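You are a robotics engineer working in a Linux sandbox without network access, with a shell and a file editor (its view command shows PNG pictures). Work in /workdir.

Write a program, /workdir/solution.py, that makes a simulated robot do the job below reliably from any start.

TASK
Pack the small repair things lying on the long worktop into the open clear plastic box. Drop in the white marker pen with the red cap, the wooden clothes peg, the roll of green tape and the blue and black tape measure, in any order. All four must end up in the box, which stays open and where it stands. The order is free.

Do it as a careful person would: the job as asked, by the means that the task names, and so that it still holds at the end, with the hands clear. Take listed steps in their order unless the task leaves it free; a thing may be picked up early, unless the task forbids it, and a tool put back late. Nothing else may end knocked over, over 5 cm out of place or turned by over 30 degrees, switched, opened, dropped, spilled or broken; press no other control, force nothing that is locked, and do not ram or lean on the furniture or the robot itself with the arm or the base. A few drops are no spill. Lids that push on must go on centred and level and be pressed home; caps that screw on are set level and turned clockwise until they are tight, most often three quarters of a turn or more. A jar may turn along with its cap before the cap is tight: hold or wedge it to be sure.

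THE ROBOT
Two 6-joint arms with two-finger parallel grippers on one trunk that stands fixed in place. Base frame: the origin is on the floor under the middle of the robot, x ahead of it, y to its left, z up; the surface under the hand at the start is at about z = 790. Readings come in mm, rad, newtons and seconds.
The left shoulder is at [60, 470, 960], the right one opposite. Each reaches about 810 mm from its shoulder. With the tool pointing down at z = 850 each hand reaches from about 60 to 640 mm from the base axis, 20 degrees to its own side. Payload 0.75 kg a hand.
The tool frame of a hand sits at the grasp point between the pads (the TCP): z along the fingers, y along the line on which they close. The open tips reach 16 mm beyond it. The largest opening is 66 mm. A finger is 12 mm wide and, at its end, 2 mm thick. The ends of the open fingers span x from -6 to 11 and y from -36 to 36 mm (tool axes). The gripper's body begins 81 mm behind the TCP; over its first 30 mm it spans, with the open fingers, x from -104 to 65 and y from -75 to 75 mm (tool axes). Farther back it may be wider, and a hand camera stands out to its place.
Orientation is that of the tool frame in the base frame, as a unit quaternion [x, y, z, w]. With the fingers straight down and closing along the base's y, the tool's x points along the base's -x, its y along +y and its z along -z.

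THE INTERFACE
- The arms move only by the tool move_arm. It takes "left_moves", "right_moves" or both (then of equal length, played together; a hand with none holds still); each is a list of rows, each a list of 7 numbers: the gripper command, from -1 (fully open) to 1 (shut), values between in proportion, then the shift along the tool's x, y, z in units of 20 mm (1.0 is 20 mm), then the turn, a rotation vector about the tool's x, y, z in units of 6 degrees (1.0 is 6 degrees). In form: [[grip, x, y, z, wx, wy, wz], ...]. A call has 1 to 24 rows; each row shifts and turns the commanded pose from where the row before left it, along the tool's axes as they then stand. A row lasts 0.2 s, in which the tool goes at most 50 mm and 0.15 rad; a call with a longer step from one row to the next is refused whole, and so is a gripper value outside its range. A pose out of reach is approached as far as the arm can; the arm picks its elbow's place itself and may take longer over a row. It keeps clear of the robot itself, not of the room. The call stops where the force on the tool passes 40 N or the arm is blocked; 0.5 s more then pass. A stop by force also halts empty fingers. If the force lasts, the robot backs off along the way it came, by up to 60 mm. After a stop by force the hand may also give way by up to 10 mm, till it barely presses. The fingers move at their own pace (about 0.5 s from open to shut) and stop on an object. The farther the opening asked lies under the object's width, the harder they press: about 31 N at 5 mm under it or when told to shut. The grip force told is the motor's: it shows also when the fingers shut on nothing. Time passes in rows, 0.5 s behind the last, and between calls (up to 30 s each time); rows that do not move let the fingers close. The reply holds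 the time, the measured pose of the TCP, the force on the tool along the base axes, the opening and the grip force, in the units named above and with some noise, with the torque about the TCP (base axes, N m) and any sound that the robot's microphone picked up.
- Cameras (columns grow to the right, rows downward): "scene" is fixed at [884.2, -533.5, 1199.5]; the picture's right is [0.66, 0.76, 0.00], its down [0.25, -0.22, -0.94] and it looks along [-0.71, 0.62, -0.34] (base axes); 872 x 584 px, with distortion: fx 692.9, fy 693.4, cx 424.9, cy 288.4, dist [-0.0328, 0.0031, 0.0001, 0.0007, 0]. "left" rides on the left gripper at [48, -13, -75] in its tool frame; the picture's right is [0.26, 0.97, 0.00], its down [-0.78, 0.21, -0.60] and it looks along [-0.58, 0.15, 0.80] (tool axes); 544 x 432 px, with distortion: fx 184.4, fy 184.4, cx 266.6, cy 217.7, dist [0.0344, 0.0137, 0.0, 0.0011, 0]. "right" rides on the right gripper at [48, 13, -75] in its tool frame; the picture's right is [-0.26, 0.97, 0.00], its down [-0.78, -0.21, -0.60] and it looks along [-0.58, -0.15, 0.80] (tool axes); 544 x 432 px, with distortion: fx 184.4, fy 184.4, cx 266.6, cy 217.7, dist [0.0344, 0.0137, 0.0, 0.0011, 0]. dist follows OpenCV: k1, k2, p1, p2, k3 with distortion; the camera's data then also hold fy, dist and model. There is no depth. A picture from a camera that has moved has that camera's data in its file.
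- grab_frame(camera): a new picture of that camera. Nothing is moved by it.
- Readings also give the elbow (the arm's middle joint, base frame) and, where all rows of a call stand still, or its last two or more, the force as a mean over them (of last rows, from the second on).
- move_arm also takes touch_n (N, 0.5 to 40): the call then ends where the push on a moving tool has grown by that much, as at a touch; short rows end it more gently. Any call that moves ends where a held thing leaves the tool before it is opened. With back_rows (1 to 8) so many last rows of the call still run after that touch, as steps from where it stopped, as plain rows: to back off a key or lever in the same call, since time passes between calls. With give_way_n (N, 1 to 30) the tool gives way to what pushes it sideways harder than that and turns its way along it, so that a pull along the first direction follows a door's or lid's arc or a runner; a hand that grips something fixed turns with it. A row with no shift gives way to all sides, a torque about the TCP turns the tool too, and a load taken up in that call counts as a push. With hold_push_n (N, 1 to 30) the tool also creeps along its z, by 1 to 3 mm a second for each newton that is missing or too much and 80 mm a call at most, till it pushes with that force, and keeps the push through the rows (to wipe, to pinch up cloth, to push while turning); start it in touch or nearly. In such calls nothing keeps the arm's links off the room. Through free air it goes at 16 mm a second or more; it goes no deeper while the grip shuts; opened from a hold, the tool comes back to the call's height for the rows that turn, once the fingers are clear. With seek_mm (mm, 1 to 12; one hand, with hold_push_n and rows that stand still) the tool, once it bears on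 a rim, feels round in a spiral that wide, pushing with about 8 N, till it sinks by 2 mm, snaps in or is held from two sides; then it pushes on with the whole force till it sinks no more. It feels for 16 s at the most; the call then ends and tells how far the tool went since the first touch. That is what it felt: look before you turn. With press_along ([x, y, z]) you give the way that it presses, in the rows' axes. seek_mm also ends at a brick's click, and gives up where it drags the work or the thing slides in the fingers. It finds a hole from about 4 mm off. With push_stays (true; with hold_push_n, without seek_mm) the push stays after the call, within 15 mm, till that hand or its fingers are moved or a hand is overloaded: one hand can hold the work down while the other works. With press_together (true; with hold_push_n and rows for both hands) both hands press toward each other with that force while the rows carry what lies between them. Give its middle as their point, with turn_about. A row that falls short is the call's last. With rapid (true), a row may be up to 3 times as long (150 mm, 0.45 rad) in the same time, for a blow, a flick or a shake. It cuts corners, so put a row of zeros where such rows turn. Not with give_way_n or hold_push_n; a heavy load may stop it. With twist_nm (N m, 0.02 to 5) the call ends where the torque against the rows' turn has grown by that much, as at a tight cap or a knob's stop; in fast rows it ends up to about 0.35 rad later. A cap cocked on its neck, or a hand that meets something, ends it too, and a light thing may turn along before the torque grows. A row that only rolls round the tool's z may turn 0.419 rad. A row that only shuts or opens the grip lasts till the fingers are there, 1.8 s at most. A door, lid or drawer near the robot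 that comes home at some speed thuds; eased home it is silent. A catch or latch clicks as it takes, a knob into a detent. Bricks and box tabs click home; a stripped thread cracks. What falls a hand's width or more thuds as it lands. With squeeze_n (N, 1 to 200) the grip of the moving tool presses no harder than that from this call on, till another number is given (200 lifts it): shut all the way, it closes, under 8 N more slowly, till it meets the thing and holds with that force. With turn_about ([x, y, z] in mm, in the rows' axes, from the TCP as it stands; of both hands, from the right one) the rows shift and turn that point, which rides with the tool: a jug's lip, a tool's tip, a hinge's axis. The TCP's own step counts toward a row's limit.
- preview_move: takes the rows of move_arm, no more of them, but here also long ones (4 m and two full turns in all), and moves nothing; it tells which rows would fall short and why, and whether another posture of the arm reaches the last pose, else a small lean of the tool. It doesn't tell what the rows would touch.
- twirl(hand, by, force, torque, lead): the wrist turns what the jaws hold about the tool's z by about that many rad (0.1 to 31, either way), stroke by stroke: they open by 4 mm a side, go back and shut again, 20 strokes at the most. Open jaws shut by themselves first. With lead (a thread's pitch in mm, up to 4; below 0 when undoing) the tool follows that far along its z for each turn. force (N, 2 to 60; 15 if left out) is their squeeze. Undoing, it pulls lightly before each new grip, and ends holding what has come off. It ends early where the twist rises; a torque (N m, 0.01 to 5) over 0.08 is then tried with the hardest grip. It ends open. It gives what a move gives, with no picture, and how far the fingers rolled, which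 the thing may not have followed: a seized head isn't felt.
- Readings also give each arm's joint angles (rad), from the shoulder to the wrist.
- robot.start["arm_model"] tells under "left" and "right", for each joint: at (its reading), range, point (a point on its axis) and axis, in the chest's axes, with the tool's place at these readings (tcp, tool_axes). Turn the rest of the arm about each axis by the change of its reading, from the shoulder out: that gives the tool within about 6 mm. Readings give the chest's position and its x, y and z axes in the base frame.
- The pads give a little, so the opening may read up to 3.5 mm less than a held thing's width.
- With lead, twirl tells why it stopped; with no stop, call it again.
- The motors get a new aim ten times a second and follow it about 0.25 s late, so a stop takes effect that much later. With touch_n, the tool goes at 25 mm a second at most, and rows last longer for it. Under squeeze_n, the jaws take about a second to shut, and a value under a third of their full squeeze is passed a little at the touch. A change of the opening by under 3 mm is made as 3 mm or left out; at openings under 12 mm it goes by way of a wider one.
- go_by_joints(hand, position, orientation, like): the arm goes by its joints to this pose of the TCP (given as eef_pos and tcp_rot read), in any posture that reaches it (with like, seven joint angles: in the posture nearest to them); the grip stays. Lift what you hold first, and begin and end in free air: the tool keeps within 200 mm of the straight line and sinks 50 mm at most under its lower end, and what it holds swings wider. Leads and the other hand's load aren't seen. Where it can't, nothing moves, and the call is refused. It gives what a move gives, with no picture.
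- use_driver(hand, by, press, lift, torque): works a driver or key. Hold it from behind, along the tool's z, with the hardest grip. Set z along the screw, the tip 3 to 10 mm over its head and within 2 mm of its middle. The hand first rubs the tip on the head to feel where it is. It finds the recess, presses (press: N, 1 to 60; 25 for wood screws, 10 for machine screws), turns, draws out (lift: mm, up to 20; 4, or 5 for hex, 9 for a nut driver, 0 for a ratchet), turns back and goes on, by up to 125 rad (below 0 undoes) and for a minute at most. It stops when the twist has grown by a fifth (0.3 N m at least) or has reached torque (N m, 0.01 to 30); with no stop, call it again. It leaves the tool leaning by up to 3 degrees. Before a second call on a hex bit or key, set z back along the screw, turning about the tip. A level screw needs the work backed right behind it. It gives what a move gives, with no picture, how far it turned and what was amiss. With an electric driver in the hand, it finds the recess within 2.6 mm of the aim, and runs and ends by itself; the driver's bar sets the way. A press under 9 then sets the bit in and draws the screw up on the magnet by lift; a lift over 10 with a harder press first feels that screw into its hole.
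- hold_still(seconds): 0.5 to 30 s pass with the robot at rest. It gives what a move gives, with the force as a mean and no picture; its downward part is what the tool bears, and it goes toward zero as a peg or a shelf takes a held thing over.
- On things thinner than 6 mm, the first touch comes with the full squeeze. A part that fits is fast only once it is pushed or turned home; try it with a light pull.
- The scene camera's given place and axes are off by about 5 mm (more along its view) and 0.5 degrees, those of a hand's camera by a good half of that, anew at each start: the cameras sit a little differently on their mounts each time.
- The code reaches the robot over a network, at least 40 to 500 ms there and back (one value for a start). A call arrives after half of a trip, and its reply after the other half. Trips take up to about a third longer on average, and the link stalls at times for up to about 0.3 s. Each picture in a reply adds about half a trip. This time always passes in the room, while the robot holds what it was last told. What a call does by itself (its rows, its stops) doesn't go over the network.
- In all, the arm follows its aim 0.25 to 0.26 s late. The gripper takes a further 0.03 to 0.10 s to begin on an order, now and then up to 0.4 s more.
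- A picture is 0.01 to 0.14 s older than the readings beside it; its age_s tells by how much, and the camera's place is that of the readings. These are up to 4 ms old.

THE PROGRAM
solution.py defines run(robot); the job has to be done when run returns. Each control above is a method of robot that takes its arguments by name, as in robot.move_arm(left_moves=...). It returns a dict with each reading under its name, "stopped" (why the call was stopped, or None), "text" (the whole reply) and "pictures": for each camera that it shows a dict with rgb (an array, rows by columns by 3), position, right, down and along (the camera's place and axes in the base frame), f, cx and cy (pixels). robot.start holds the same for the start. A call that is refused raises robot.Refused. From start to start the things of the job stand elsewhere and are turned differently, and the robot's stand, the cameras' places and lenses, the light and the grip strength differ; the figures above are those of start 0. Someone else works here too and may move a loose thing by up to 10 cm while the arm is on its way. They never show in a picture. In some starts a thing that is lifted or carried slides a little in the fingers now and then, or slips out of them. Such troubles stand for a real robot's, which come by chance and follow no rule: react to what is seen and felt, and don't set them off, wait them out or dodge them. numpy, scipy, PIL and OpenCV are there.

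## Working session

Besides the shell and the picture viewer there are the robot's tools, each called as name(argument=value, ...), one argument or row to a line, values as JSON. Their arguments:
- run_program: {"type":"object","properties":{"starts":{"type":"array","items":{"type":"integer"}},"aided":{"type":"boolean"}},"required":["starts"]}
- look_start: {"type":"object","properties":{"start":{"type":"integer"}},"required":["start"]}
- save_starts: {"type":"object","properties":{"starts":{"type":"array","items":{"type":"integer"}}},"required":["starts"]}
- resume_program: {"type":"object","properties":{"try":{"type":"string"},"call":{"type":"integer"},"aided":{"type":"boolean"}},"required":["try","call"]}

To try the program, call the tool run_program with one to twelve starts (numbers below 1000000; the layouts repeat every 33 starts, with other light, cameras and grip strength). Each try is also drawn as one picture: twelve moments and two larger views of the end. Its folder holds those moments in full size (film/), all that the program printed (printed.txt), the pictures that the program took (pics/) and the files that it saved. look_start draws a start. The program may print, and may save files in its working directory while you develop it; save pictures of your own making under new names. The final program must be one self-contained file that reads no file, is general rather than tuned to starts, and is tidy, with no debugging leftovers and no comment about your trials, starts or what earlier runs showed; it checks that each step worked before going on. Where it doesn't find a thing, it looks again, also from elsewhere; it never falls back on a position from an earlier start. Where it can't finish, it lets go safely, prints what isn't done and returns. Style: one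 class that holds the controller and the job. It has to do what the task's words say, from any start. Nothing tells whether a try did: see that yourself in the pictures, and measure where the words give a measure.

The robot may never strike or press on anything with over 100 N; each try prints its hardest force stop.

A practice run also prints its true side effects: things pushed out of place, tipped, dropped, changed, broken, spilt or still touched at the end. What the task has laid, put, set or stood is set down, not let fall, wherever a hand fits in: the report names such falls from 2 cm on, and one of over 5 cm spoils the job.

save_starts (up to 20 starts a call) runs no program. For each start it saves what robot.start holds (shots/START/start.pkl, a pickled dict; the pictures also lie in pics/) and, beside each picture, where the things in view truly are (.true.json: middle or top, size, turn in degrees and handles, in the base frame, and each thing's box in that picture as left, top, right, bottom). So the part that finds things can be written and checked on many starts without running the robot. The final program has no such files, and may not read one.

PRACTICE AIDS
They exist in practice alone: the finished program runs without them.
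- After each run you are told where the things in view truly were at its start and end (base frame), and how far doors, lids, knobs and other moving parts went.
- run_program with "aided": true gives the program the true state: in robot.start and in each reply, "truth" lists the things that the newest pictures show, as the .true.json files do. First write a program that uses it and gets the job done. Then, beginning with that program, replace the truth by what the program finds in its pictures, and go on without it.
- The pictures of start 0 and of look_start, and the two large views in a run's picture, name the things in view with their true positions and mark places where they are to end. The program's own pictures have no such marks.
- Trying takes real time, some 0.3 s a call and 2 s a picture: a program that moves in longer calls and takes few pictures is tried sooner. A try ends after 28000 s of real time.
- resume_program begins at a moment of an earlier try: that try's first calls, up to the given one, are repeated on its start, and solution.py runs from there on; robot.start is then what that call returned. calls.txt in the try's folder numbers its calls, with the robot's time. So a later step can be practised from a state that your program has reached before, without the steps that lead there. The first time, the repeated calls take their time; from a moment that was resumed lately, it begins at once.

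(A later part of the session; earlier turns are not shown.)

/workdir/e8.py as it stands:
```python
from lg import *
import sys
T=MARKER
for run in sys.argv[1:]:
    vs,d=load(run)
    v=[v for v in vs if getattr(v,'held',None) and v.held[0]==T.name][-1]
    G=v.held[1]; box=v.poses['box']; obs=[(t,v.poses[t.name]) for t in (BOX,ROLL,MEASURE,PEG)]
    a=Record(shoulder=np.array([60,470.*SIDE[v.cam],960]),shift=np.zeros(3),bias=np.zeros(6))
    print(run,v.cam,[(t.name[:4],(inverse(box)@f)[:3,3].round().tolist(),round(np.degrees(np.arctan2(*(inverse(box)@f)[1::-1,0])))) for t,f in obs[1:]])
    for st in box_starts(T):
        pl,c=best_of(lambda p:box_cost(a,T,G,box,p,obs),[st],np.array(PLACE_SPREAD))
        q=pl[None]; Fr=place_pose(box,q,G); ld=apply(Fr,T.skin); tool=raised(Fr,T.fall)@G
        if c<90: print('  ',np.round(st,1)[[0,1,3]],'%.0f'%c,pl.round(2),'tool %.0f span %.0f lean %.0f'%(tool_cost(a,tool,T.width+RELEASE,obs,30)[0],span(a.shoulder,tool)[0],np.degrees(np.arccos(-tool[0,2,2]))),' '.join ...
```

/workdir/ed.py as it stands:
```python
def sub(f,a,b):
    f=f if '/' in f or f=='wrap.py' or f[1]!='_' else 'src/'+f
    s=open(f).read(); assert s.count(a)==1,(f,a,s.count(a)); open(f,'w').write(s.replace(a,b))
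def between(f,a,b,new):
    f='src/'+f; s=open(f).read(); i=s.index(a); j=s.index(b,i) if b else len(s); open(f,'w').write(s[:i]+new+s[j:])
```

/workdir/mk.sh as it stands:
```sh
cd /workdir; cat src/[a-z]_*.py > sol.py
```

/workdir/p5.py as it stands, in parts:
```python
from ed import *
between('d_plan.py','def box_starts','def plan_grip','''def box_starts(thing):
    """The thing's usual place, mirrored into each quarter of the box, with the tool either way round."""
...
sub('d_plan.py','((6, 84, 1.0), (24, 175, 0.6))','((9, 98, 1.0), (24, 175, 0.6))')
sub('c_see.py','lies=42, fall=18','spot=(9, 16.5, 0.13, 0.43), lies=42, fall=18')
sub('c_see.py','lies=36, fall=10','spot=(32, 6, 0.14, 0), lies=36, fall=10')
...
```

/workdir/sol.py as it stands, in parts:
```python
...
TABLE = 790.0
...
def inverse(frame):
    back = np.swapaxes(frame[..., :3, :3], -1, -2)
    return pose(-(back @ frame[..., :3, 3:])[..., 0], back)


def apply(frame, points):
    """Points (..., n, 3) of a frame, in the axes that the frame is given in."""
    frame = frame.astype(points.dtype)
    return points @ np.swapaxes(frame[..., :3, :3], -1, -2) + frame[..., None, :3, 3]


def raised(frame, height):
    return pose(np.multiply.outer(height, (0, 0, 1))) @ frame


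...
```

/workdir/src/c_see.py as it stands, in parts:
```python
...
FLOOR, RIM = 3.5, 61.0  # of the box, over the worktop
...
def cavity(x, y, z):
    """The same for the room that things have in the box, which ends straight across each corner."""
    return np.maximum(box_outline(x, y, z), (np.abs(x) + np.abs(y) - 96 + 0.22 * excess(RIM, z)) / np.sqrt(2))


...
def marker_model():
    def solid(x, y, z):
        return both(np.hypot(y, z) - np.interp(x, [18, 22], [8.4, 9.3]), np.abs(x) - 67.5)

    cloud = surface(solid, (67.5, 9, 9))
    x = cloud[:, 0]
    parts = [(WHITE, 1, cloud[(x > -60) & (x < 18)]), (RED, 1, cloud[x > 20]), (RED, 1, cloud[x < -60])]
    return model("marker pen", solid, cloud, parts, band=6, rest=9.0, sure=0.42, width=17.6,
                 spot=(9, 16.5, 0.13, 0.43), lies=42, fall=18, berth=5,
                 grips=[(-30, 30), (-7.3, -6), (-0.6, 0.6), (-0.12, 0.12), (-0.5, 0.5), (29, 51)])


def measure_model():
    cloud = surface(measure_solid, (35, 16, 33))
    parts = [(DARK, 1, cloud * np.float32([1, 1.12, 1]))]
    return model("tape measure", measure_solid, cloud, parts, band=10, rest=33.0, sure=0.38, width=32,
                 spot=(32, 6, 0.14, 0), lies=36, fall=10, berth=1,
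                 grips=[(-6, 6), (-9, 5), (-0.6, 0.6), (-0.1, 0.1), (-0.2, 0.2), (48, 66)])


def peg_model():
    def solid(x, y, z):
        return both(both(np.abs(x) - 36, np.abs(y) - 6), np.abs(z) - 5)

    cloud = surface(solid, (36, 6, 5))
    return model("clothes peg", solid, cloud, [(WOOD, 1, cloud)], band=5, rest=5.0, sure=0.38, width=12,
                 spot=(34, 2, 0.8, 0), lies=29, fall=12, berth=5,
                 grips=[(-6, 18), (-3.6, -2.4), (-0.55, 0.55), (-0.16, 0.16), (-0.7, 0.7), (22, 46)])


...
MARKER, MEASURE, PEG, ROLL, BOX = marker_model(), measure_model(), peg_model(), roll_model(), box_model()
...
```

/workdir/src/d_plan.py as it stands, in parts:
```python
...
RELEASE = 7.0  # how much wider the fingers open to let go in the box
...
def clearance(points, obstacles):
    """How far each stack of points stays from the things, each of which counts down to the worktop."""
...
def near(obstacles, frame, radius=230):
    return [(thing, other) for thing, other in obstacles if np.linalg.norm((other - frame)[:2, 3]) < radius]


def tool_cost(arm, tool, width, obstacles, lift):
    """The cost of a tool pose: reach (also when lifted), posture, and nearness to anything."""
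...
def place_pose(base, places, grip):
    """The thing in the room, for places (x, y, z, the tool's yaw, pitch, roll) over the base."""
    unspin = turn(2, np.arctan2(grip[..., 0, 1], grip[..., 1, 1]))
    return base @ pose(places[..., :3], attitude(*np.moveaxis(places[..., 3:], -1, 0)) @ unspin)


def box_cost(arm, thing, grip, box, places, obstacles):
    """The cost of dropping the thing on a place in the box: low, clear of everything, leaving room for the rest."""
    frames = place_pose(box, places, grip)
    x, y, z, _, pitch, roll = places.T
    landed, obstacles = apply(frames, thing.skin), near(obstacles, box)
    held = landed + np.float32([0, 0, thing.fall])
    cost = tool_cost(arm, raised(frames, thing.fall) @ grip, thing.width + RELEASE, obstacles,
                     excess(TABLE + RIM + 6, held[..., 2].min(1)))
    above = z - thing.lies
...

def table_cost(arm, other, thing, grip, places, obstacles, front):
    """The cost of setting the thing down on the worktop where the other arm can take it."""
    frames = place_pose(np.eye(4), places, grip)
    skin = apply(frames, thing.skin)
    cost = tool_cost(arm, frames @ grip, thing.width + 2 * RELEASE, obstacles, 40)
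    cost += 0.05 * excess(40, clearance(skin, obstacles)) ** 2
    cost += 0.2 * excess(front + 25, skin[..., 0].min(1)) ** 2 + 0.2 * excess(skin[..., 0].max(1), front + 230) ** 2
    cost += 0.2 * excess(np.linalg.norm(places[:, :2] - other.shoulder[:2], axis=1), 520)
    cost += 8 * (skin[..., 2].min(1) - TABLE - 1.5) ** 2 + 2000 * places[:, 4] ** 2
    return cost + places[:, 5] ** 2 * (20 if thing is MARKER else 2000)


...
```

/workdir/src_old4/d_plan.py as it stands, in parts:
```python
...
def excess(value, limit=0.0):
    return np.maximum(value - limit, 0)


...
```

```bash
cd /workdir; cat > p6.py <<'E'
from ed import *
between('d_plan.py','def box_cost','def table_cost','''def lane(box, obstacles):
    """The signs of x and y in the quarter of the box that the tape measure leaves free beside it."""
    for other, frame in obstacles:
        if other is MEASURE:
            (along_x, along_y), (x, y) = (inverse(box) @ frame)[:2, [0, 3]].T
            return np.sign([x, (x * along_y - y * along_x) * along_x])
    return 0, 0


def box_cost(arm, thing, grip, box, places, obstacles):
    """The cost of dropping the thing on a place in the box: low, clear of everything, leaving room for the rest."""
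    frames = place_pose(box, places, grip)
    x, y, z, _, pitch, roll = places.T
    landed, obstacles = apply(frames, thing.skin), near(obstacles, box)
    held = landed + np.float32([0, 0, thing.fall])
    cost = tool_cost(arm, raised(frames, thing.fall) @ grip, thing.width + RELEASE, obstacles,
                     excess(TABLE + RIM + 6, held[..., 2].min(1)))
    above = z - thing.lies
    cost += 0.3 * above + 0.7 * excess(above) + 0.3 * excess(above, 8) ** 2
    cost += 1.5 * excess(0.5, clearance(landed, obstacles)) ** 2
    for other, frame in obstacles:
        cost += excess(thing.berth + 2 * (other is not BOX), clearance(held, [(other, frame)])) ** 2
    outline, along = apply(inverse(box), landed)[..., :2], (inverse(box) @ frames)[:, :3, 0]
    cost += 5 * excess(cavity(outline[..., 0], outline[..., 1], RIM).max(1), -3) ** 2
    end, side = lane(box, obstacles)
    if thing is ROLL:  # flat at one end
        return cost + 180 * (pitch ** 2 + roll ** 2) + 3 * excess(39, np.abs(x))
    if thing is MEASURE:  # upright at the other end, to one side and splayed, so as to leave a lane
        splay = -along[:, 0] * along[:, 1] * np.sign(x * y)
        return (cost + 180 * (pitch ** 2 + roll ** 2) + 200 * (splay - 0.09) ** 2
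                + excess(30, np.abs(x)) + 1.5 * excess(6, np.abs(y)))
    if thing is PEG:  # across the roll, out of the lane
        to_lane = np.linalg.norm(outline - (0, 22 * side), axis=-1).min(1)
        return cost + 60 * pitch ** 2 + 20 * roll ** 2 + 0.03 * excess(32, to_lane) ** 2
    descent = -along[:, 2] * np.sign(along[:, 0]) * end  # the marker slants down into the lane
    return cost + 15 * roll ** 2 + 100 * excess(0.42, descent) + excess(8, np.abs(x))


''')
sub('c_see.py','lies=42, fall=18, berth=5','lies=42, fall=18, berth=2')
sub('c_see.py','lies=29, fall=12, berth=5','lies=29, fall=12, berth=3.5')
sub('c_see.py','spot=(32, 6, 0.14, 0)','spot=(31, 5, 0.09, 0)')
E
python p6.py; sh mk.sh; python e8.py 021_start69 021_start80 021_start67 020_start66 020_start75 020_start94 & python pl.py "range(0,8)" | sed 's/ s[ 0-9][0-9]//g; s/ [0-9]*\/[0-9][0-9][0-9]//g; s/  */ /g' > v/p1.txt; wait; cat v/p1.txt
```

```text
021_start69 left [('roll', [-36.0, 2.0, 13.0], 93), ('tape', [34.0, 2.0, 36.0], 170), ('clot', [-34.0, 5.0, 29.0], -138)]
   [  9.  -16.5   0.1] 78 [ -7.75 -13.33  50.68  -0.25  -0.2   -0.16] tool 2 span 566 lean 18 box -0.5/1.8 roll 7.6/25.5 tape -0.6/3.4 clot -0.6/17.2
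   [ -9.  -16.5  -0.1] 43 [ -9.32 -16.66  46.73  -0.17   0.38  -0.53] tool 9 span 581 lean 34 box -1.3/1.3 roll 15.0/30.6 tape 0.3/0.3 clot 15.0/31.2
   [ -9.  -16.5   3. ] 81 [ -6.29 -18.18  57.2    3.02  -0.18   0.53] tool 21 span 585 lean 33 box -0.4/2.4 roll 27.5/44.7 tape -0.4/2.4 clot 21.2/38.4
021_start80 left [('roll', [36.0, -1.0, 13.0], -137), ('tape', [-33.0, -3.0, 36.0], -5), ('clot', [28.0, 0.0, 29.0], -125)]
   [ 9.  16.5  3. ] 81 [ 7.73 13.65 49.92  2.9  -0.26 -0.28] tool 3 span 566 lean 25 box -0.4/1.8 roll 3.1/21.1 tape -0.4/3.5 clot -0.4/16.1
021_start67 left [('roll', [-37.0, -1.0, 13.0], 7), ('tape', [33.0, 0.0, 36.0], -5), ('clot', [-36.0, -5.0, 29.0], -52)]
   [-9.  16.5  0.1] 73 [-7.53 21.1  50.51  0.13  0.37  0.16] tool 17 span 496 lean 40 box -2.4/0.2 roll 20.0/36.3 tape -2.4/-0.7 clot 19.7/36.2
   [-9.  16.5  3.3] 35 [-7.02 21.29 52.99  3.26 -0.45 -0.08] tool 1 span 563 lean 8 box -1.4/1.2 roll 21.5/38.0 tape -1.4/0.5 clot 23.7/40.0
   [ -9.  -16.5  -0.1] 57 [ -7.31 -20.59  47.4   -0.1    0.43  -0.06] tool 24 span 512 lean 43 box -1.3/1.3 roll 16.3/32.0 tape -0.5/-0.5 clot 7.6/23.2
   [ -9.  -16.5   3. ] 23 [-11.21 -20.67  49.71   3.04  -0.62   0.23] tool 2 span 532 lean 21 box -0.8/1.8 roll 14.0/28.4 tape 0.9/0.9 clot 6.5/19.8
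020_start66 left [('roll', [-35.0, 2.0, 13.0], 96), ('tape', [34.0, -3.0, 36.0], -177), ('clot', [-40.0, -6.0, 28.0], -44)]
   [-9.  16.5  0.1] 24 [-8.   19.98 52.18  0.12  0.43 -0.5 ] tool 5 span 566 lean 33 box -0.4/2.2 roll 19.1/35.4 tape 1.6/2.4 clot 25.1/41.0
   [-9.  16.5  3.3] 57 [-7.78 15.52 54.32  3.35 -0.29  0.45] tool 13 span 583 lean 34 box -0.9/1.7 roll 22.8/39.2 tape -0.9/1.5 clot 23.0/39.9
020_start75 left [('roll', [-34.0, 2.0, 13.0], -22), ('tape', [34.0, 3.0, 36.0], 175), ('clot', [-38.0, 2.0, 28.0], -133)]
   [  9.  -16.5   0.1] 79 [ -6.64 -17.74  50.57  -0.11  -0.18  -0.29] tool 3 span 567 lean 20 box -0.5/2.3 roll 9.4/27.4 tape -0.5/3.1 clot 1.6/18.6
   [ -9.  -16.5  -0.1] 37 [ -8.57 -19.08  47.05  -0.12   0.36  -0.52] tool 11 span 582 lean 35 box -0.7/1.9 roll 15.9/31.7 tape 1.0/1.4 clot 17.3/33.4
020_start94 left [('roll', [-39.0, 0.0, 13.0], 26), ('tape', [28.0, 4.0, 36.0], 170), ('clot', [-42.0, 5.0, 27.0], 42)]
   [ -9.  -16.5  -0.1] 71 [ -9.16 -19.97  60.54  -0.14   0.43   0.42] tool 16 span 546 lean 33 box -0.0/2.6 roll 28.4/45.0 tape 3.9/3.9 clot 33.8/48.8
   [ -9.  -16.5   3. ] 24 [-10.36 -17.26  44.23   2.99  -0.47  -0.36] tool 6 span 569 lean 34 box -1.2/1.4 roll 12.3/28.2 tape 1.0/1.0 clot 19.5/34.5
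 0 | r 26 -40, 1, 75 z29>14 t10 l17 c4/2| r 20 30, -6, 8 z48>37 t 3 l34 c4/3| l 4 -33, 1,-53 z40>29 t 0 l16 c10/3| l 8 -9, 16, 8 z59>38 t34 l26 c4/3 16
 1 | l 21 -39, -2,-89 z21>14 t 1 l23 c5/1| l 1 31, 6, -5 z46>37 t 1 l 5 c5/2| l 6 -37, 5, 42 z41>30 t 2 l17 c7/3| l 5 -9,-17, -6 z55>38 t26 l20 c4/3 23
 2 | r 27 -39, -2,-73 z27>14 t13 l23 c4/1| l 1 30, -6, 5 z45>37 t 0 l 0 c4/2| l 22 -38, -3,-46 z42>31 t 8 l 8 c4/3| l 2 -9, 18, 6 z55>38 t25 l10 c4/3 23
 3 | l 26 -39, -2,-88 z21>14 t 2 l25 c4/1| l 13 30, 6, -5 z46>37 t 3 l23 c4/3| l 3 -40, 5, 42 z41>30 t 8 l11 c5/3| l 11 -9,-19, -5 z57>39 t37 l27 c9/2 19
 4 | r 9 39, -2,-90 z22>14 t 4 l18 c4/1| l 7 -31, -6, -6 z46>37 t 1 l24 c4/2| l 21 37, -2, 43 z44>33 t29 l34 c4/3| l 10 8, 17, -7 z60>43 t30 l34 c4/3 17
 5 |r22l 2 39, 1,-89 z21>14 t 1 l 1 c13/1| l 4 -30, 6, 5 z45>37 t 0 l15 c4/3| l 2 32, -0,-57 z40>29 t 0 l 5 c11/3| l 7 11,-17, 6 z56>39 t32 l22 c9/2 28
 6 | r 4 -39, 2, 79 z21>14 t 1 l14 c8/1| r 6 34, 7, -5 z47>37 t 6 l11 c4/2|l23r 3 -30, 1, 52 z41>30 t 3 l15 c9/3| l 15 -9,-15,-10 z62>40 t26 l34 c4/3 23
 7 | r 28 40, -3, 72 z29>14 t11 l19 c4/1| l 21 -30, -6, -9 z50>37 t 6 l30 c4/3| l 7 36, -3, 47 z42>31 t16 l17 c4/3| l 13 9, 18, -6 z55>38 t42 l33 c10/2 19
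```

```bash
cd /workdir; sh mk.sh; wc sol.py; cat solution.py; ls runs | tail -20
```

```text
 1335  8450 67037 sol.py
import sys; sys.path.insert(0,'/workdir')
from wrap import run
019_start54
019_start59
019_start61
019_start64
020_start66
020_start68
020_start70
020_start72
020_start75
020_start78
020_start81
020_start94
021_start67
021_start69
021_start73
021_start74
021_start80
021_start82
021_start85
021_start87
```

```bash
cd /workdir; sed -n 1,480p sol.py
```

```text
"""Pack the marker pen, the tape measure, the peg and the roll of tape into the clear box.

The pictures of both hands are tied together by the speckles of the worktop.  That map gives the
true pose of a hand in every later picture, whatever the soft joints read.  Things are found by
fitting coloured models to several pictures, and grips and places are searched for against
models of the gripper, the box and what already lies in it.

Lengths are in mm and angles in rad; poses are 4 x 4 matrices, single or stacked.
"""
from types import SimpleNamespace as Record

import cv2
import numpy as np
from scipy.spatial.transform import Rotation

TABLE = 790.0
SIDE = {"left": 1, "right": -1}
OTHER = {"left": "right", "right": "left"}

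# ---------------------------------------------------------------------------------------- geometry


def excess(value, limit=0.0):
    return np.maximum(value - limit, 0)


def pose(position=(0, 0, 0), rotation=np.eye(3)):
    position, rotation = np.asarray(position, float), np.asarray(rotation)
    out = np.zeros(np.broadcast_shapes(position.shape[:-1], rotation.shape[:-2]) + (4, 4))
    out[..., :3, :3], out[..., :3, 3], out[..., 3, 3] = rotation, position, 1
    return out


def turn(axis, angle):
    """Rotations about the x (0), y (1) or z (2) axis."""
    i, j = (axis + 1) % 3, (axis + 2) % 3
    out = np.zeros(np.shape(angle) + (3, 3))
    out[..., axis, axis] = 1
    out[..., i, i] = out[..., j, j] = np.cos(angle)
    out[..., j, i] = np.sin(angle)
    out[..., i, j] = -out[..., j, i]
    return out


def attitude(yaw, pitch=0.0, roll=0.0):
    return turn(2, yaw) @ turn(1, pitch) @ turn(0, roll)


def rotation_vector(rotation):
    return Rotation.from_matrix(rotation).as_rotvec()


def inverse(frame):
    back = np.swapaxes(frame[..., :3, :3], -1, -2)
    return pose(-(back @ frame[..., :3, 3:])[..., 0], back)


def apply(frame, points):
    """Points (..., n, 3) of a frame, in the axes that the frame is given in."""
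    frame = frame.astype(points.dtype)
    return points @ np.swapaxes(frame[..., :3, :3], -1, -2) + frame[..., None, :3, 3]


def raised(frame, height):
    return pose(np.multiply.outer(height, (0, 0, 1))) @ frame


def nudged(frame, step):
    """The frame shifted by step[:3] and turned in place by the rotation vector step[3:]."""
    return pose(frame[:3, 3] + step[..., :3], Rotation.from_rotvec(step[..., 3:]).as_matrix() @ frame[:3, :3])


def grid(*axes):
    return np.stack(np.meshgrid(*axes, indexing="ij"), -1).reshape(-1, len(axes)).astype(np.float32)


def pointing_down(position, yaw=0.0, lean=0.0):
    """A tool pose with the camera on the robot's side and the fingers leaning away toward yaw."""
    return pose(position, attitude(yaw, np.pi - lean))


# -------------------------------------------------------------------------------------------- arms

UPPER_ARM, FOREARM, HAND = 305.9, 300.0, 199.7
PLAY = np.array([0.003, 0.018, 0.008, 0.002, 0.006, 0.006])  # how far friction holds each joint back


def forward(shoulder, angles):
    """The tool pose for the angles waist, shoulder, elbow, forearm roll, wrist pitch, wrist roll."""
    waist, upper, bend, twist, pitch, roll = angles
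    rotation = attitude(waist, upper + bend) @ attitude(twist, pitch) @ turn(2, roll)
    links = UPPER_ARM * turn(1, upper)[:, 2] + FOREARM * turn(1, upper + bend)[:, 2]
    return pose(shoulder + turn(2, waist) @ links + HAND * rotation[:, 2], rotation)


def wrist_angles(angles, rotation):
    """The last three angles that give the tool this rotation behind the first three."""
    m = np.swapaxes(attitude(angles[0], angles[1] + angles[2]), -1, -2) @ rotation
    return [np.arctan2(m[..., 1, 2], m[..., 0, 2]), np.arccos(np.clip(m[..., 2, 2], -1, 1)),
            np.arctan2(m[..., 2, 1], -m[..., 2, 0])]


def wrist_offset(shoulder, tool):
    return tool[..., :3, 3] - HAND * tool[..., :3, 2] - shoulder


def span(shoulder, tool):
    return np.linalg.norm(wrist_offset(shoulder, tool), axis=-1)


def backward(shoulder, tool, straightest=0.91):
    """The angles that give this tool pose, with the elbow up and the cosine of its bend limited."""
    wrist, length = wrist_offset(shoulder, tool), span(shoulder, tool)
    cosine = (length ** 2 - UPPER_ARM ** 2 - FOREARM ** 2) / (2 * UPPER_ARM * FOREARM)
    bend = np.arccos(np.clip(cosine, -1, straightest))
    upper = np.arccos(wrist[..., 2] / length) - np.arctan2(FOREARM * np.sin(bend), UPPER_ARM + FOREARM * np.cos(bend))
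    angles = [np.arctan2(wrist[..., 1], wrist[..., 0]), upper, bend]
    return np.stack(angles + wrist_angles(angles, tool[..., :3, :3]), -1)


def rows_between(start, end, grip):
    """The rows of move_arm that lead from one commanded pose to the next."""
    step = inverse(start) @ end
    shift, spin = step[:3, 3], rotation_vector(step[:3, :3])
    count = int(max(np.linalg.norm(shift) / 48, np.linalg.norm(spin) / 0.145)) + 1
    return [[float(value) for value in
             (grip, *Rotation.from_rotvec(-spin * k / count).apply(shift) / count / 20, *np.degrees(spin) / count / 6)]
            for k in range(count)]


# ------------------------------------------------------------------------------- pictures, the map

MAP_CORNER = np.array([170, -520])
MAP = np.dstack([*np.mgrid[170:780, -520:560], np.full((610, 1080), TABLE)]).astype(np.float32)
# What a hand's camera sees of a finger's outline: back edge, tip, front edge; y counts from the pad.
FINGER_OUTLINE = np.array([[16.3, 17.9, -20], [9.8, -0.25, 16], [0, -0.75, 14.75], [-12.8, 2.85, -20]])


def make_view(picture, slack):
    """A picture with its camera; slack is how far off its pose may be (mm, rad)."""
    u, _, vt = np.linalg.svd(np.array([picture["right"], picture["down"], picture["along"]], float).T)
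    frame = pose(picture["position"], u @ vt)
    rgb = np.ascontiguousarray(picture["rgb"])
    return Record(rgb=rgb, gray=cv2.cvtColor(rgb, cv2.COLOR_RGB2GRAY).astype(np.float32),
                  focal=(float(picture["f"]), float(picture.get("fy", picture["f"]))),
                  centre=(float(picture["cx"]), float(picture["cy"])),
                  dist=[float(k) for k in picture.get("dist", np.zeros(5))],
                  pose=frame, guess=frame, slack=np.repeat(slack, 3), free=np.ones(rgb.shape[:2], np.uint8))


def project(view, points):
    """Pixels of points that are given in the camera's axes."""
    depth = np.maximum(points[..., 2], 1e-3)
    x, y = np.clip(points[..., 0] / depth, -2.5, 2.5), np.clip(points[..., 1] / depth, -2.5, 2.5)
    k1, k2, p1, p2, k3 = view.dist
    r = x * x + y * y
    gain = 1 + r * (k1 + r * (k2 + r * k3)) + 2 * p1 * y + 2 * p2 * x
    return np.stack([view.focal[0] * (x * gain + p2 * r) + view.centre[0],
                     view.focal[1] * (y * gain + p1 * r) + view.centre[1]], -1).astype(np.float32)


def sample(view, image, points):
    """The image's values where these points (rows, columns, 3) of the room show; 0 outside it."""
    return cv2.remap(image, project(view, apply(inverse(view.pose), points)), None, cv2.INTER_LINEAR)


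def on_table(camera, rays):
    """Where rays, given in a camera's axes, meet the worktop's plane; far off if they rise."""
    rays = rays @ camera[:3, :3].T
    return camera[:3, 3] + rays * (TABLE - camera[2, 3]) / np.minimum(rays[:, 2:], -1e-3)


def footprint(view):
    """The x and the y of the place on the worktop's plane that each pixel shows."""
    lens = np.array([[view.focal[0], 0, view.centre[0]], [0, view.focal[1], view.centre[1]], [0, 0, 1]])
    pixels = grid(*map(np.arange, view.free.shape))[:, None, ::-1].copy()
    rays = cv2.undistortPoints(pixels, lens, np.array(view.dist))[:, 0]
    return on_table(view.pose, np.column_stack([rays, np.ones(len(rays))])).T[:2].reshape(2, *view.free.shape)


def finger_outlines(width):
    return np.array([(FINGER_OUTLINE + (0, width / 2, 0)) * (1, side, 1) for side in (1, -1)])


def mask_fingers(view, mount, width):
    hidden = np.zeros_like(view.free)
    for back, tip, tip_end, front in project(view, apply(inverse(mount), finger_outlines(width))):
        corners = [tip + 14 * (back - tip), tip, tip_end, tip_end + 14 * (front - tip_end)]
        cv2.fillConvexPoly(hidden, np.round(corners).astype(np.int32), 1)
    view.free = 1 - cv2.dilate(hidden, np.ones((5, 5)))


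def calibrate(views, mount, width):
    """Shift a camera's mount till the model of the fingers lies on their edges in its pictures."""
    gray = cv2.GaussianBlur(np.median([view.gray for view in views], 0).astype(np.float32), (0, 0), 0.8)
    outlines = finger_outlines(width)
    outlines[1] = outlines[1, ::-1]
    edges = np.array([[a + share * (b - a), a + (share + 0.01) * (b - a)] for outline in outlines
                      for a, b in zip(outline, outline[1:]) for share in np.linspace(0.2, 0.8, 8)])

    def pixels(shift):
        return project(views[0], apply(inverse(pose(shift) @ mount), edges))

    def shade(at):
        return cv2.remap(gray, at.astype(np.float32), None, cv2.INTER_LINEAR)

    along = np.diff(pixels(np.zeros(3)), axis=1)[:, 0]
    outward = along[:, ::-1] * (-1, 1) / np.linalg.norm(along, axis=1, keepdims=True)
    shifts = grid(*[np.arange(-12, 12.1, 1.0)] * 3)
    for finer in (0.2, 0):
        at = np.array([pixels(shift)[:, 0] for shift in shifts])
        best = shifts[np.argmax((shade(at + 1.2 * outward) - shade(at - 1.2 * outward)).sum(1))]
        shifts = best + finer * grid(*[np.arange(-6, 7)] * 3)
    return pose(best) @ mount


def masked_blur(image, mask, sigma):
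    return cv2.GaussianBlur(image * mask, (0, 0), sigma) / (cv2.GaussianBlur(mask, (0, 0), sigma) + 1e-4)


def flatten(view):
    """Lay the picture on the worktop: its speckles on the map's grid, and how sharp each place is."""
    rays = MAP - view.pose[:3, 3].astype(np.float32)
    distance = np.linalg.norm(rays, axis=-1)
    ahead = np.abs(rays @ view.pose[:3, 2].astype(np.float32)) / distance
    blur = distance ** 2 * ahead ** 1.5 / float((view.pose[2, 3] - TABLE) * view.focal[0])
    gray = sample(view, view.gray, MAP)
    mask = (sample(view, view.free * np.float32(1), MAP) > 0.99) & (blur < view.focal[0] / 80 + 1.5)
    mask &= cv2.erode(gray, np.ones((5, 5))) > 0.45 * np.percentile(gray[mask], 70) if mask.any() else False
    mask, shade = mask.astype(np.float32), np.log(gray + 10)
    fine = masked_blur(shade, mask, 1) - masked_blur(shade, mask, 5)
    view.texture = np.clip(fine / np.sqrt(masked_blur(fine * fine, mask, 8) + 1e-5), -2.5, 2.5) * mask
    view.weight = mask / (blur ** 2 + 0.5)


def link(a, b, reach, step=20, half=16):
    """Match patches of speckles between two flattened views, up to reach apart; None if few agree."""
    cover_a, cover_b = (cv2.blur(np.sign(view.weight), (2 * half, 2 * half)) for view in (a, b))
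    usable, wide, pairs = (cover_a > 0.85) & (cover_b > 0.5), half + reach, []
    for i, j in grid(*(np.arange(wide, size - wide, step) for size in usable.shape)).astype(int):
        if not usable[i, j]:
            continue
        fit = cv2.matchTemplate(b.texture[i - wide:i + wide, j - wide:j + wide],
                                a.texture[i - half:i + half, j - half:j + half], cv2.TM_CCOEFF_NORMED)
        fit[fit > 0.9999] = 0
        _, peak, _, (column, row) = cv2.minMaxLoc(fit)
        if peak > 0.4 and 0 < min(row, column) and max(row, column) < 2 * reach:
            before, after = fit[[row - 1, row], [column, column - 1]], fit[[row + 1, row], [column, column + 1]]
            found = (row, column) + 0.5 * (before - after) / (before + after - 2 * peak - 1e-9) - reach + (i, j)
            pairs.append([i, j, *found, 0.1 * np.sqrt(1 / max(a.weight[i, j], 0.02) + 1 / max(b.weight[i, j], 0.02))])
    if len(pairs) < 12:
        return None
    pairs = np.array(pairs)
    pairs[:, :4] += np.tile(MAP_CORNER - 0.5, 2)
    agree = cv2.findHomography(pairs[:, :2], pairs[:, 2:4], cv2.RANSAC, 2.0)[1]
    if agree is None or agree.sum() < 12:
        return None
    pairs = pairs[agree[:, 0] > 0]
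    rays = apply(inverse(a.pose), np.column_stack([pairs[:, :2], np.full(len(pairs), TABLE)]))
    return Record(a=a, b=b, rays=rays, b_pose=b.pose, places=pairs[:, 2:4], sigma=pairs[:, 4:])


def adjust(views, links):
    """Move the cameras, each within its slack, till the linked speckles coincide."""
    def misfit(tie, step):
        seen = apply(inverse(nudged(tie.b.pose, step[6:])), on_table(nudged(tie.a.pose, step[:6]), tie.rays))
        return (on_table(tie.b_pose, seen)[:, :2] - tie.places) / tie.sigma

    columns = {id(view): np.arange(6) + 6 * k for k, view in enumerate(views)}
    stiffness = np.concatenate([view.slack for view in views]) ** -2.0
    for tolerance in (100, 100, 16, 4, 4, 4):
        normal = np.diag(stiffness)
        slope = stiffness * np.concatenate([np.r_[(view.pose - view.guess)[:3, 3],
                                                  rotation_vector(view.pose[:3, :3] @ view.guess[:3, :3].T)]
                                            for view in views])
        for tie in links:
            error = misfit(tie, np.zeros(12))
            change = np.stack([(misfit(tie, step) - error) / 1e-5 for step in 1e-5 * np.eye(12)], -1)
            trust = 1 / (1 + (error ** 2).sum(1) / tolerance)
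            both = np.r_[columns[id(tie.a)], columns[id(tie.b)]]
            normal[np.ix_(both, both)] += np.einsum("nki,nkj,n->ij", change, change, trust)
            slope[both] += np.einsum("nki,nk,n->i", change, error, trust)
        for view, step in zip(views, -np.linalg.solve(normal, slope).reshape(-1, 6)):
            view.pose = nudged(view.pose, step)


def build_map(views):
    """Settle the poses of the views, the first of which overlooks all others, and merge them."""
    for view in views:
        flatten(view)
    links = [tie for view in views[1:] if (tie := link(view, views[0], 60))]
    for last in (False, True):
        adjust(views, links)
        for view in views:
            flatten(view)
        if not last:
            links = [tie for k, a in enumerate(views) for b in views[:k] if (tie := link(a, b, 6))]
    tied = [view for view in views if any(view is tie.a or view is tie.b for tie in links)]
    weight = sum(view.weight for view in tied or views)
    texture = sum(view.texture * view.weight for view in tied or views) / (weight + 1e-6)
    above = pose((400, 0, 2000))
    return Record(texture=texture, weight=weight, pose=above, guess=above, slack=np.full(6, 1e-6))


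def locate(view, table_map):
    """Correct the view's pose by the map; False if its speckles aren't recognised."""
    step = int(np.clip((view.pose[2, 3] - TABLE) / 14, 8, 20))
    for reach in (32, 4):
        flatten(view)
        tie = link(view, table_map, reach, step)
        if tie is None or len(tie.rays) < 30:
            view.pose = view.guess
            return False
        adjust([view, table_map], [tie])
    return True


# ---------------------------------------------------------------------------------------- colours

RED, WHITE, GREEN, WOOD, DARK, HAZE, PLAIN = range(7)


def tints(view):
    """Log brightness, redness and blueness of each pixel, against the worktop in the light there."""
    log = np.log(cv2.GaussianBlur(view.rgb.astype(np.float32), (0, 0), 0.7) + 8)
    tint = np.dstack([log[..., 1], log[..., 0] - log[..., 1], log[..., 2] - log[..., 1]])
    height, width = view.free.shape
    y, x = np.mgrid[-0.5:0.5:height * 1j, -0.5:0.5:width * 1j].astype(np.float32)
    terms = np.dstack([np.ones_like(x), x, y, x * x, x * y, y * y])
    ahead, aside = footprint(view)[:, ::4, ::4]
    chosen = view.free[::4, ::4] > 0
    worktop = chosen & (ahead > 280) & (ahead < 640) & (np.abs(aside) < 540)
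    chosen = worktop if worktop.sum() > 100 else chosen
    known, basis = cv2.blur(tint, (5, 5))[::4, ::4][chosen], terms[::4, ::4][chosen]
    light = np.vstack([np.median(known, 0), np.zeros((5, 3))])
    for _ in range(6):
        trust = np.exp(-0.5 * (((known - basis @ light) / (0.25, 0.04, 0.04)) ** 2).sum(1, keepdims=True)) + 1e-9
        light = np.linalg.solve(basis.T @ (basis * trust) + np.diag([0, 1, 1, 1, 1, 1]) * trust.sum() * 1e-4,
                                basis.T @ (known * trust))
    return np.moveaxis(tint - terms @ light.astype(np.float32), -1, 0)


def colours(view):
    """For each colour a picture that is 1 where it shows, -1 where it doesn't and 0 where hidden."""
    def ramp(value, low, high):
        return np.clip((value - low) / (high - low) * 2 - 1, -1, 1)

    bright, red, blue = tints(view)
    pale = cv2.GaussianBlur(blue - 0.3 * red + 0.15 * bright, (0, 0), 0.7)
    found = np.zeros((7,) + bright.shape, np.float32)
    found[RED] = ramp(red + 0.7 * np.minimum(blue, 0), 0.12, 0.45)
    found[WHITE] = np.minimum(ramp(pale + 0.2 * bright, 0.04, 0.18), ramp(bright, -0.3, 0))
    found[GREEN] = ramp(np.minimum(-red, -1.3 * blue), 0.03, 0.25)
    found[WOOD] = np.minimum(ramp(np.minimum(-blue, 2 * red) - 0.08 * bright, 0.06, 0.25), ramp(bright, -1.5, -1.1))
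    coloured = found[[RED, GREEN, WOOD]].max(0)
    found[DARK] = np.minimum(ramp(2 * blue - bright, 0.1, 1.2), -coloured)
    neutral = cv2.erode(view.free * ((coloured < 0) & (bright > -0.7) & (pale < 0.5)), np.ones((3, 3))).astype(np.float32)
    found[HAZE] = ramp(masked_blur(pale, neutral, 1) - masked_blur(pale, neutral, 10), -0.04, 0.04) * neutral
    found[PLAIN] = ramp(-np.hypot(np.hypot(red, blue), 0.3 * bright), -0.25, -0.15)
    return found * view.free


# ------------------------------------------------------------------------------------------ things

RANDOM = np.random.default_rng(0)
FLOOR, RIM = 3.5, 61.0  # of the box, over the worktop


def both(a, b):
    """The signed distance to where two solids overlap, from the distances to each."""
    return np.hypot(np.maximum(a, 0), np.maximum(b, 0)) + np.minimum(np.maximum(a, b), 0)


def box_outline(x, y, z):
    """The signed distance to the inside of the box's walls as they look, at the height z over its underside."""
    depth = excess(RIM, z)
    radius = 21 - 0.05 * depth
    return both(np.abs(x) - 76.5 + 0.127 * depth + radius, np.abs(y) - 40.5 + 0.144 * depth + radius) - radius


def cavity(x, y, z):
    """The same for the room that things have in the box, which ends straight across each corner."""
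    return np.maximum(box_outline(x, y, z), (np.abs(x) + np.abs(y) - 96 + 0.22 * excess(RIM, z)) / np.sqrt(2))


def box_solid(x, y, z):
    return both(np.maximum(box_outline(x, y, RIM) - 4.5, np.minimum(-cavity(x, y, z), z - 2)), z - RIM)


def measure_solid(x, y, z):
    case = both(both(np.hypot(x * (1 + 0.0015 * np.minimum(z, 0)), np.maximum(z, 0)) - 33, -33 - z), np.abs(y) - 14)
    return np.minimum(case, both(np.hypot(x, z) - 27, np.abs(y) - 16))


def distance(solid, points):
    return solid(points[..., 0], points[..., 1], points[..., 2])


def surface(solid, half):
    """Points that cover a solid's surface densely."""
    cloud = (RANDOM.uniform(-1, 1, (40000, 3)) * np.add(half, 2)).astype(np.float32)
    cloud = cloud[np.abs(distance(solid, cloud) - 0.5) < 1.2][:4000]
    slope = np.stack([distance(solid, cloud + step) - distance(solid, cloud - step) for step in 0.05 * np.eye(3)], -1)
    return (cloud - 10 * slope * distance(solid, cloud)[:, None]).astype(np.float32)


def spread_out(cloud, count):
    """Some points of the cloud that lie far apart, its corners first."""
    chosen = list(dict.fromkeys((cloud @ grid([-1, 1], [-1, 1], [-1, 0, 1]).T).argmax(0)))
    while len(chosen) < count:
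        chosen.append(np.linalg.norm(cloud[:, None] - cloud[chosen], axis=-1).min(1).argmax())
    return cloud[chosen]


def ring(edge, z):
    """Points at the height z on the line where edge(x, y) is zero."""
    points = grid(np.arange(-85, 85, 0.5), np.arange(-50, 50, 0.5), [z])
    return points[np.abs(edge(points[:, 0], points[:, 1])) < 0.26]


def model(name, solid, cloud, parts, **facts):
    """A thing, in its own axes with z up.

    parts: (colour, sign, points); the outline of the points has that colour inside (sign 1) or
    outside (-1) for at least the width `band`.  rest: the height of its origin on the worktop.
    sure: the least score of a true fit.  width: what the fingers shut on.  wall: how far aside of
    the middle it is gripped.  grips: the ranges of shift, height, pitch, roll, skew and gap (see
    grip_pose).  spot: about where it goes in the box (x, y, yaw, pitch), and lies: how high.
    fall: how far it is dropped there.  berth: how far it keeps from the box's walls till then.
    """
    return Record(name=name, solid=solid, skin=spread_out(cloud, 110), parts=parts, **{"wall": 0.0, **facts})


def marker_model():
    def solid(x, y, z):
        return both(np.hypot(y, z) - np.interp(x, [18, 22], [8.4, 9.3]), np.abs(x) - 67.5)

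    cloud = surface(solid, (67.5, 9, 9))
    x = cloud[:, 0]
    parts = [(WHITE, 1, cloud[(x > -60) & (x < 18)]), (RED, 1, cloud[x > 20]), (RED, 1, cloud[x < -60])]
    return model("marker pen", solid, cloud, parts, band=6, rest=9.0, sure=0.42, width=17.6,
                 spot=(9, 16.5, 0.13, 0.43), lies=42, fall=18, berth=2,
                 grips=[(-30, 30), (-7.3, -6), (-0.6, 0.6), (-0.12, 0.12), (-0.5, 0.5), (29, 51)])


def measure_model():
    cloud = surface(measure_solid, (35, 16, 33))
    parts = [(DARK, 1, cloud * np.float32([1, 1.12, 1]))]
    return model("tape measure", measure_solid, cloud, parts, band=10, rest=33.0, sure=0.38, width=32,
                 spot=(31, 5, 0.09, 0), lies=36, fall=10, berth=1,
                 grips=[(-6, 6), (-9, 5), (-0.6, 0.6), (-0.1, 0.1), (-0.2, 0.2), (48, 66)])


def peg_model():
    def solid(x, y, z):
        return both(both(np.abs(x) - 36, np.abs(y) - 6), np.abs(z) - 5)

    cloud = surface(solid, (36, 6, 5))
    return model("clothes peg", solid, cloud, [(WOOD, 1, cloud)], band=5, rest=5.0, sure=0.38, width=12,
                 spot=(34, 2, 0.8, 0), lies=29, fall=12, berth=3.5,
                 grips=[(-6, 18), (-3.6, -2.4), (-0.55, 0.55), (-0.16, 0.16), (-0.7, 0.7), (22, 46)])


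def roll_model():
    def solid(x, y, z):
        return both(np.abs(np.hypot(x, y) - 23.5) - 7.5, np.abs(z) - 9.5)

    cloud = surface(solid, (31, 31, 9.5))
    parts = [(GREEN, 1, cloud), (GREEN, -1, ring(lambda x, y: np.hypot(x, y) - 18.5, 9.5))]
    return model("roll of tape", solid, cloud, parts, band=8, rest=9.5, sure=0.5, width=16, wall=23.5,
                 spot=(39, 0, 1.3, 0), lies=12, fall=9, berth=1,
                 grips=[(-3, 3), (-5.5, -2), (-0.5, 0.5), (-0.06, 0.06), (-0.01, 0.01), (30, 44)])


def box_model():
    rim = np.vstack([ring(lambda x, y: box_outline(x, y, RIM) - 4, z) for z in (RIM - 5, RIM)])
    cloud = np.vstack([rim, ring(lambda x, y: box_outline(x, y, 2) - 1.5, 2)])
    return model("box", box_solid, cloud, [(HAZE, 1, rim), (HAZE, 1, cloud)], band=7, rest=0.0, sure=0.22)
```

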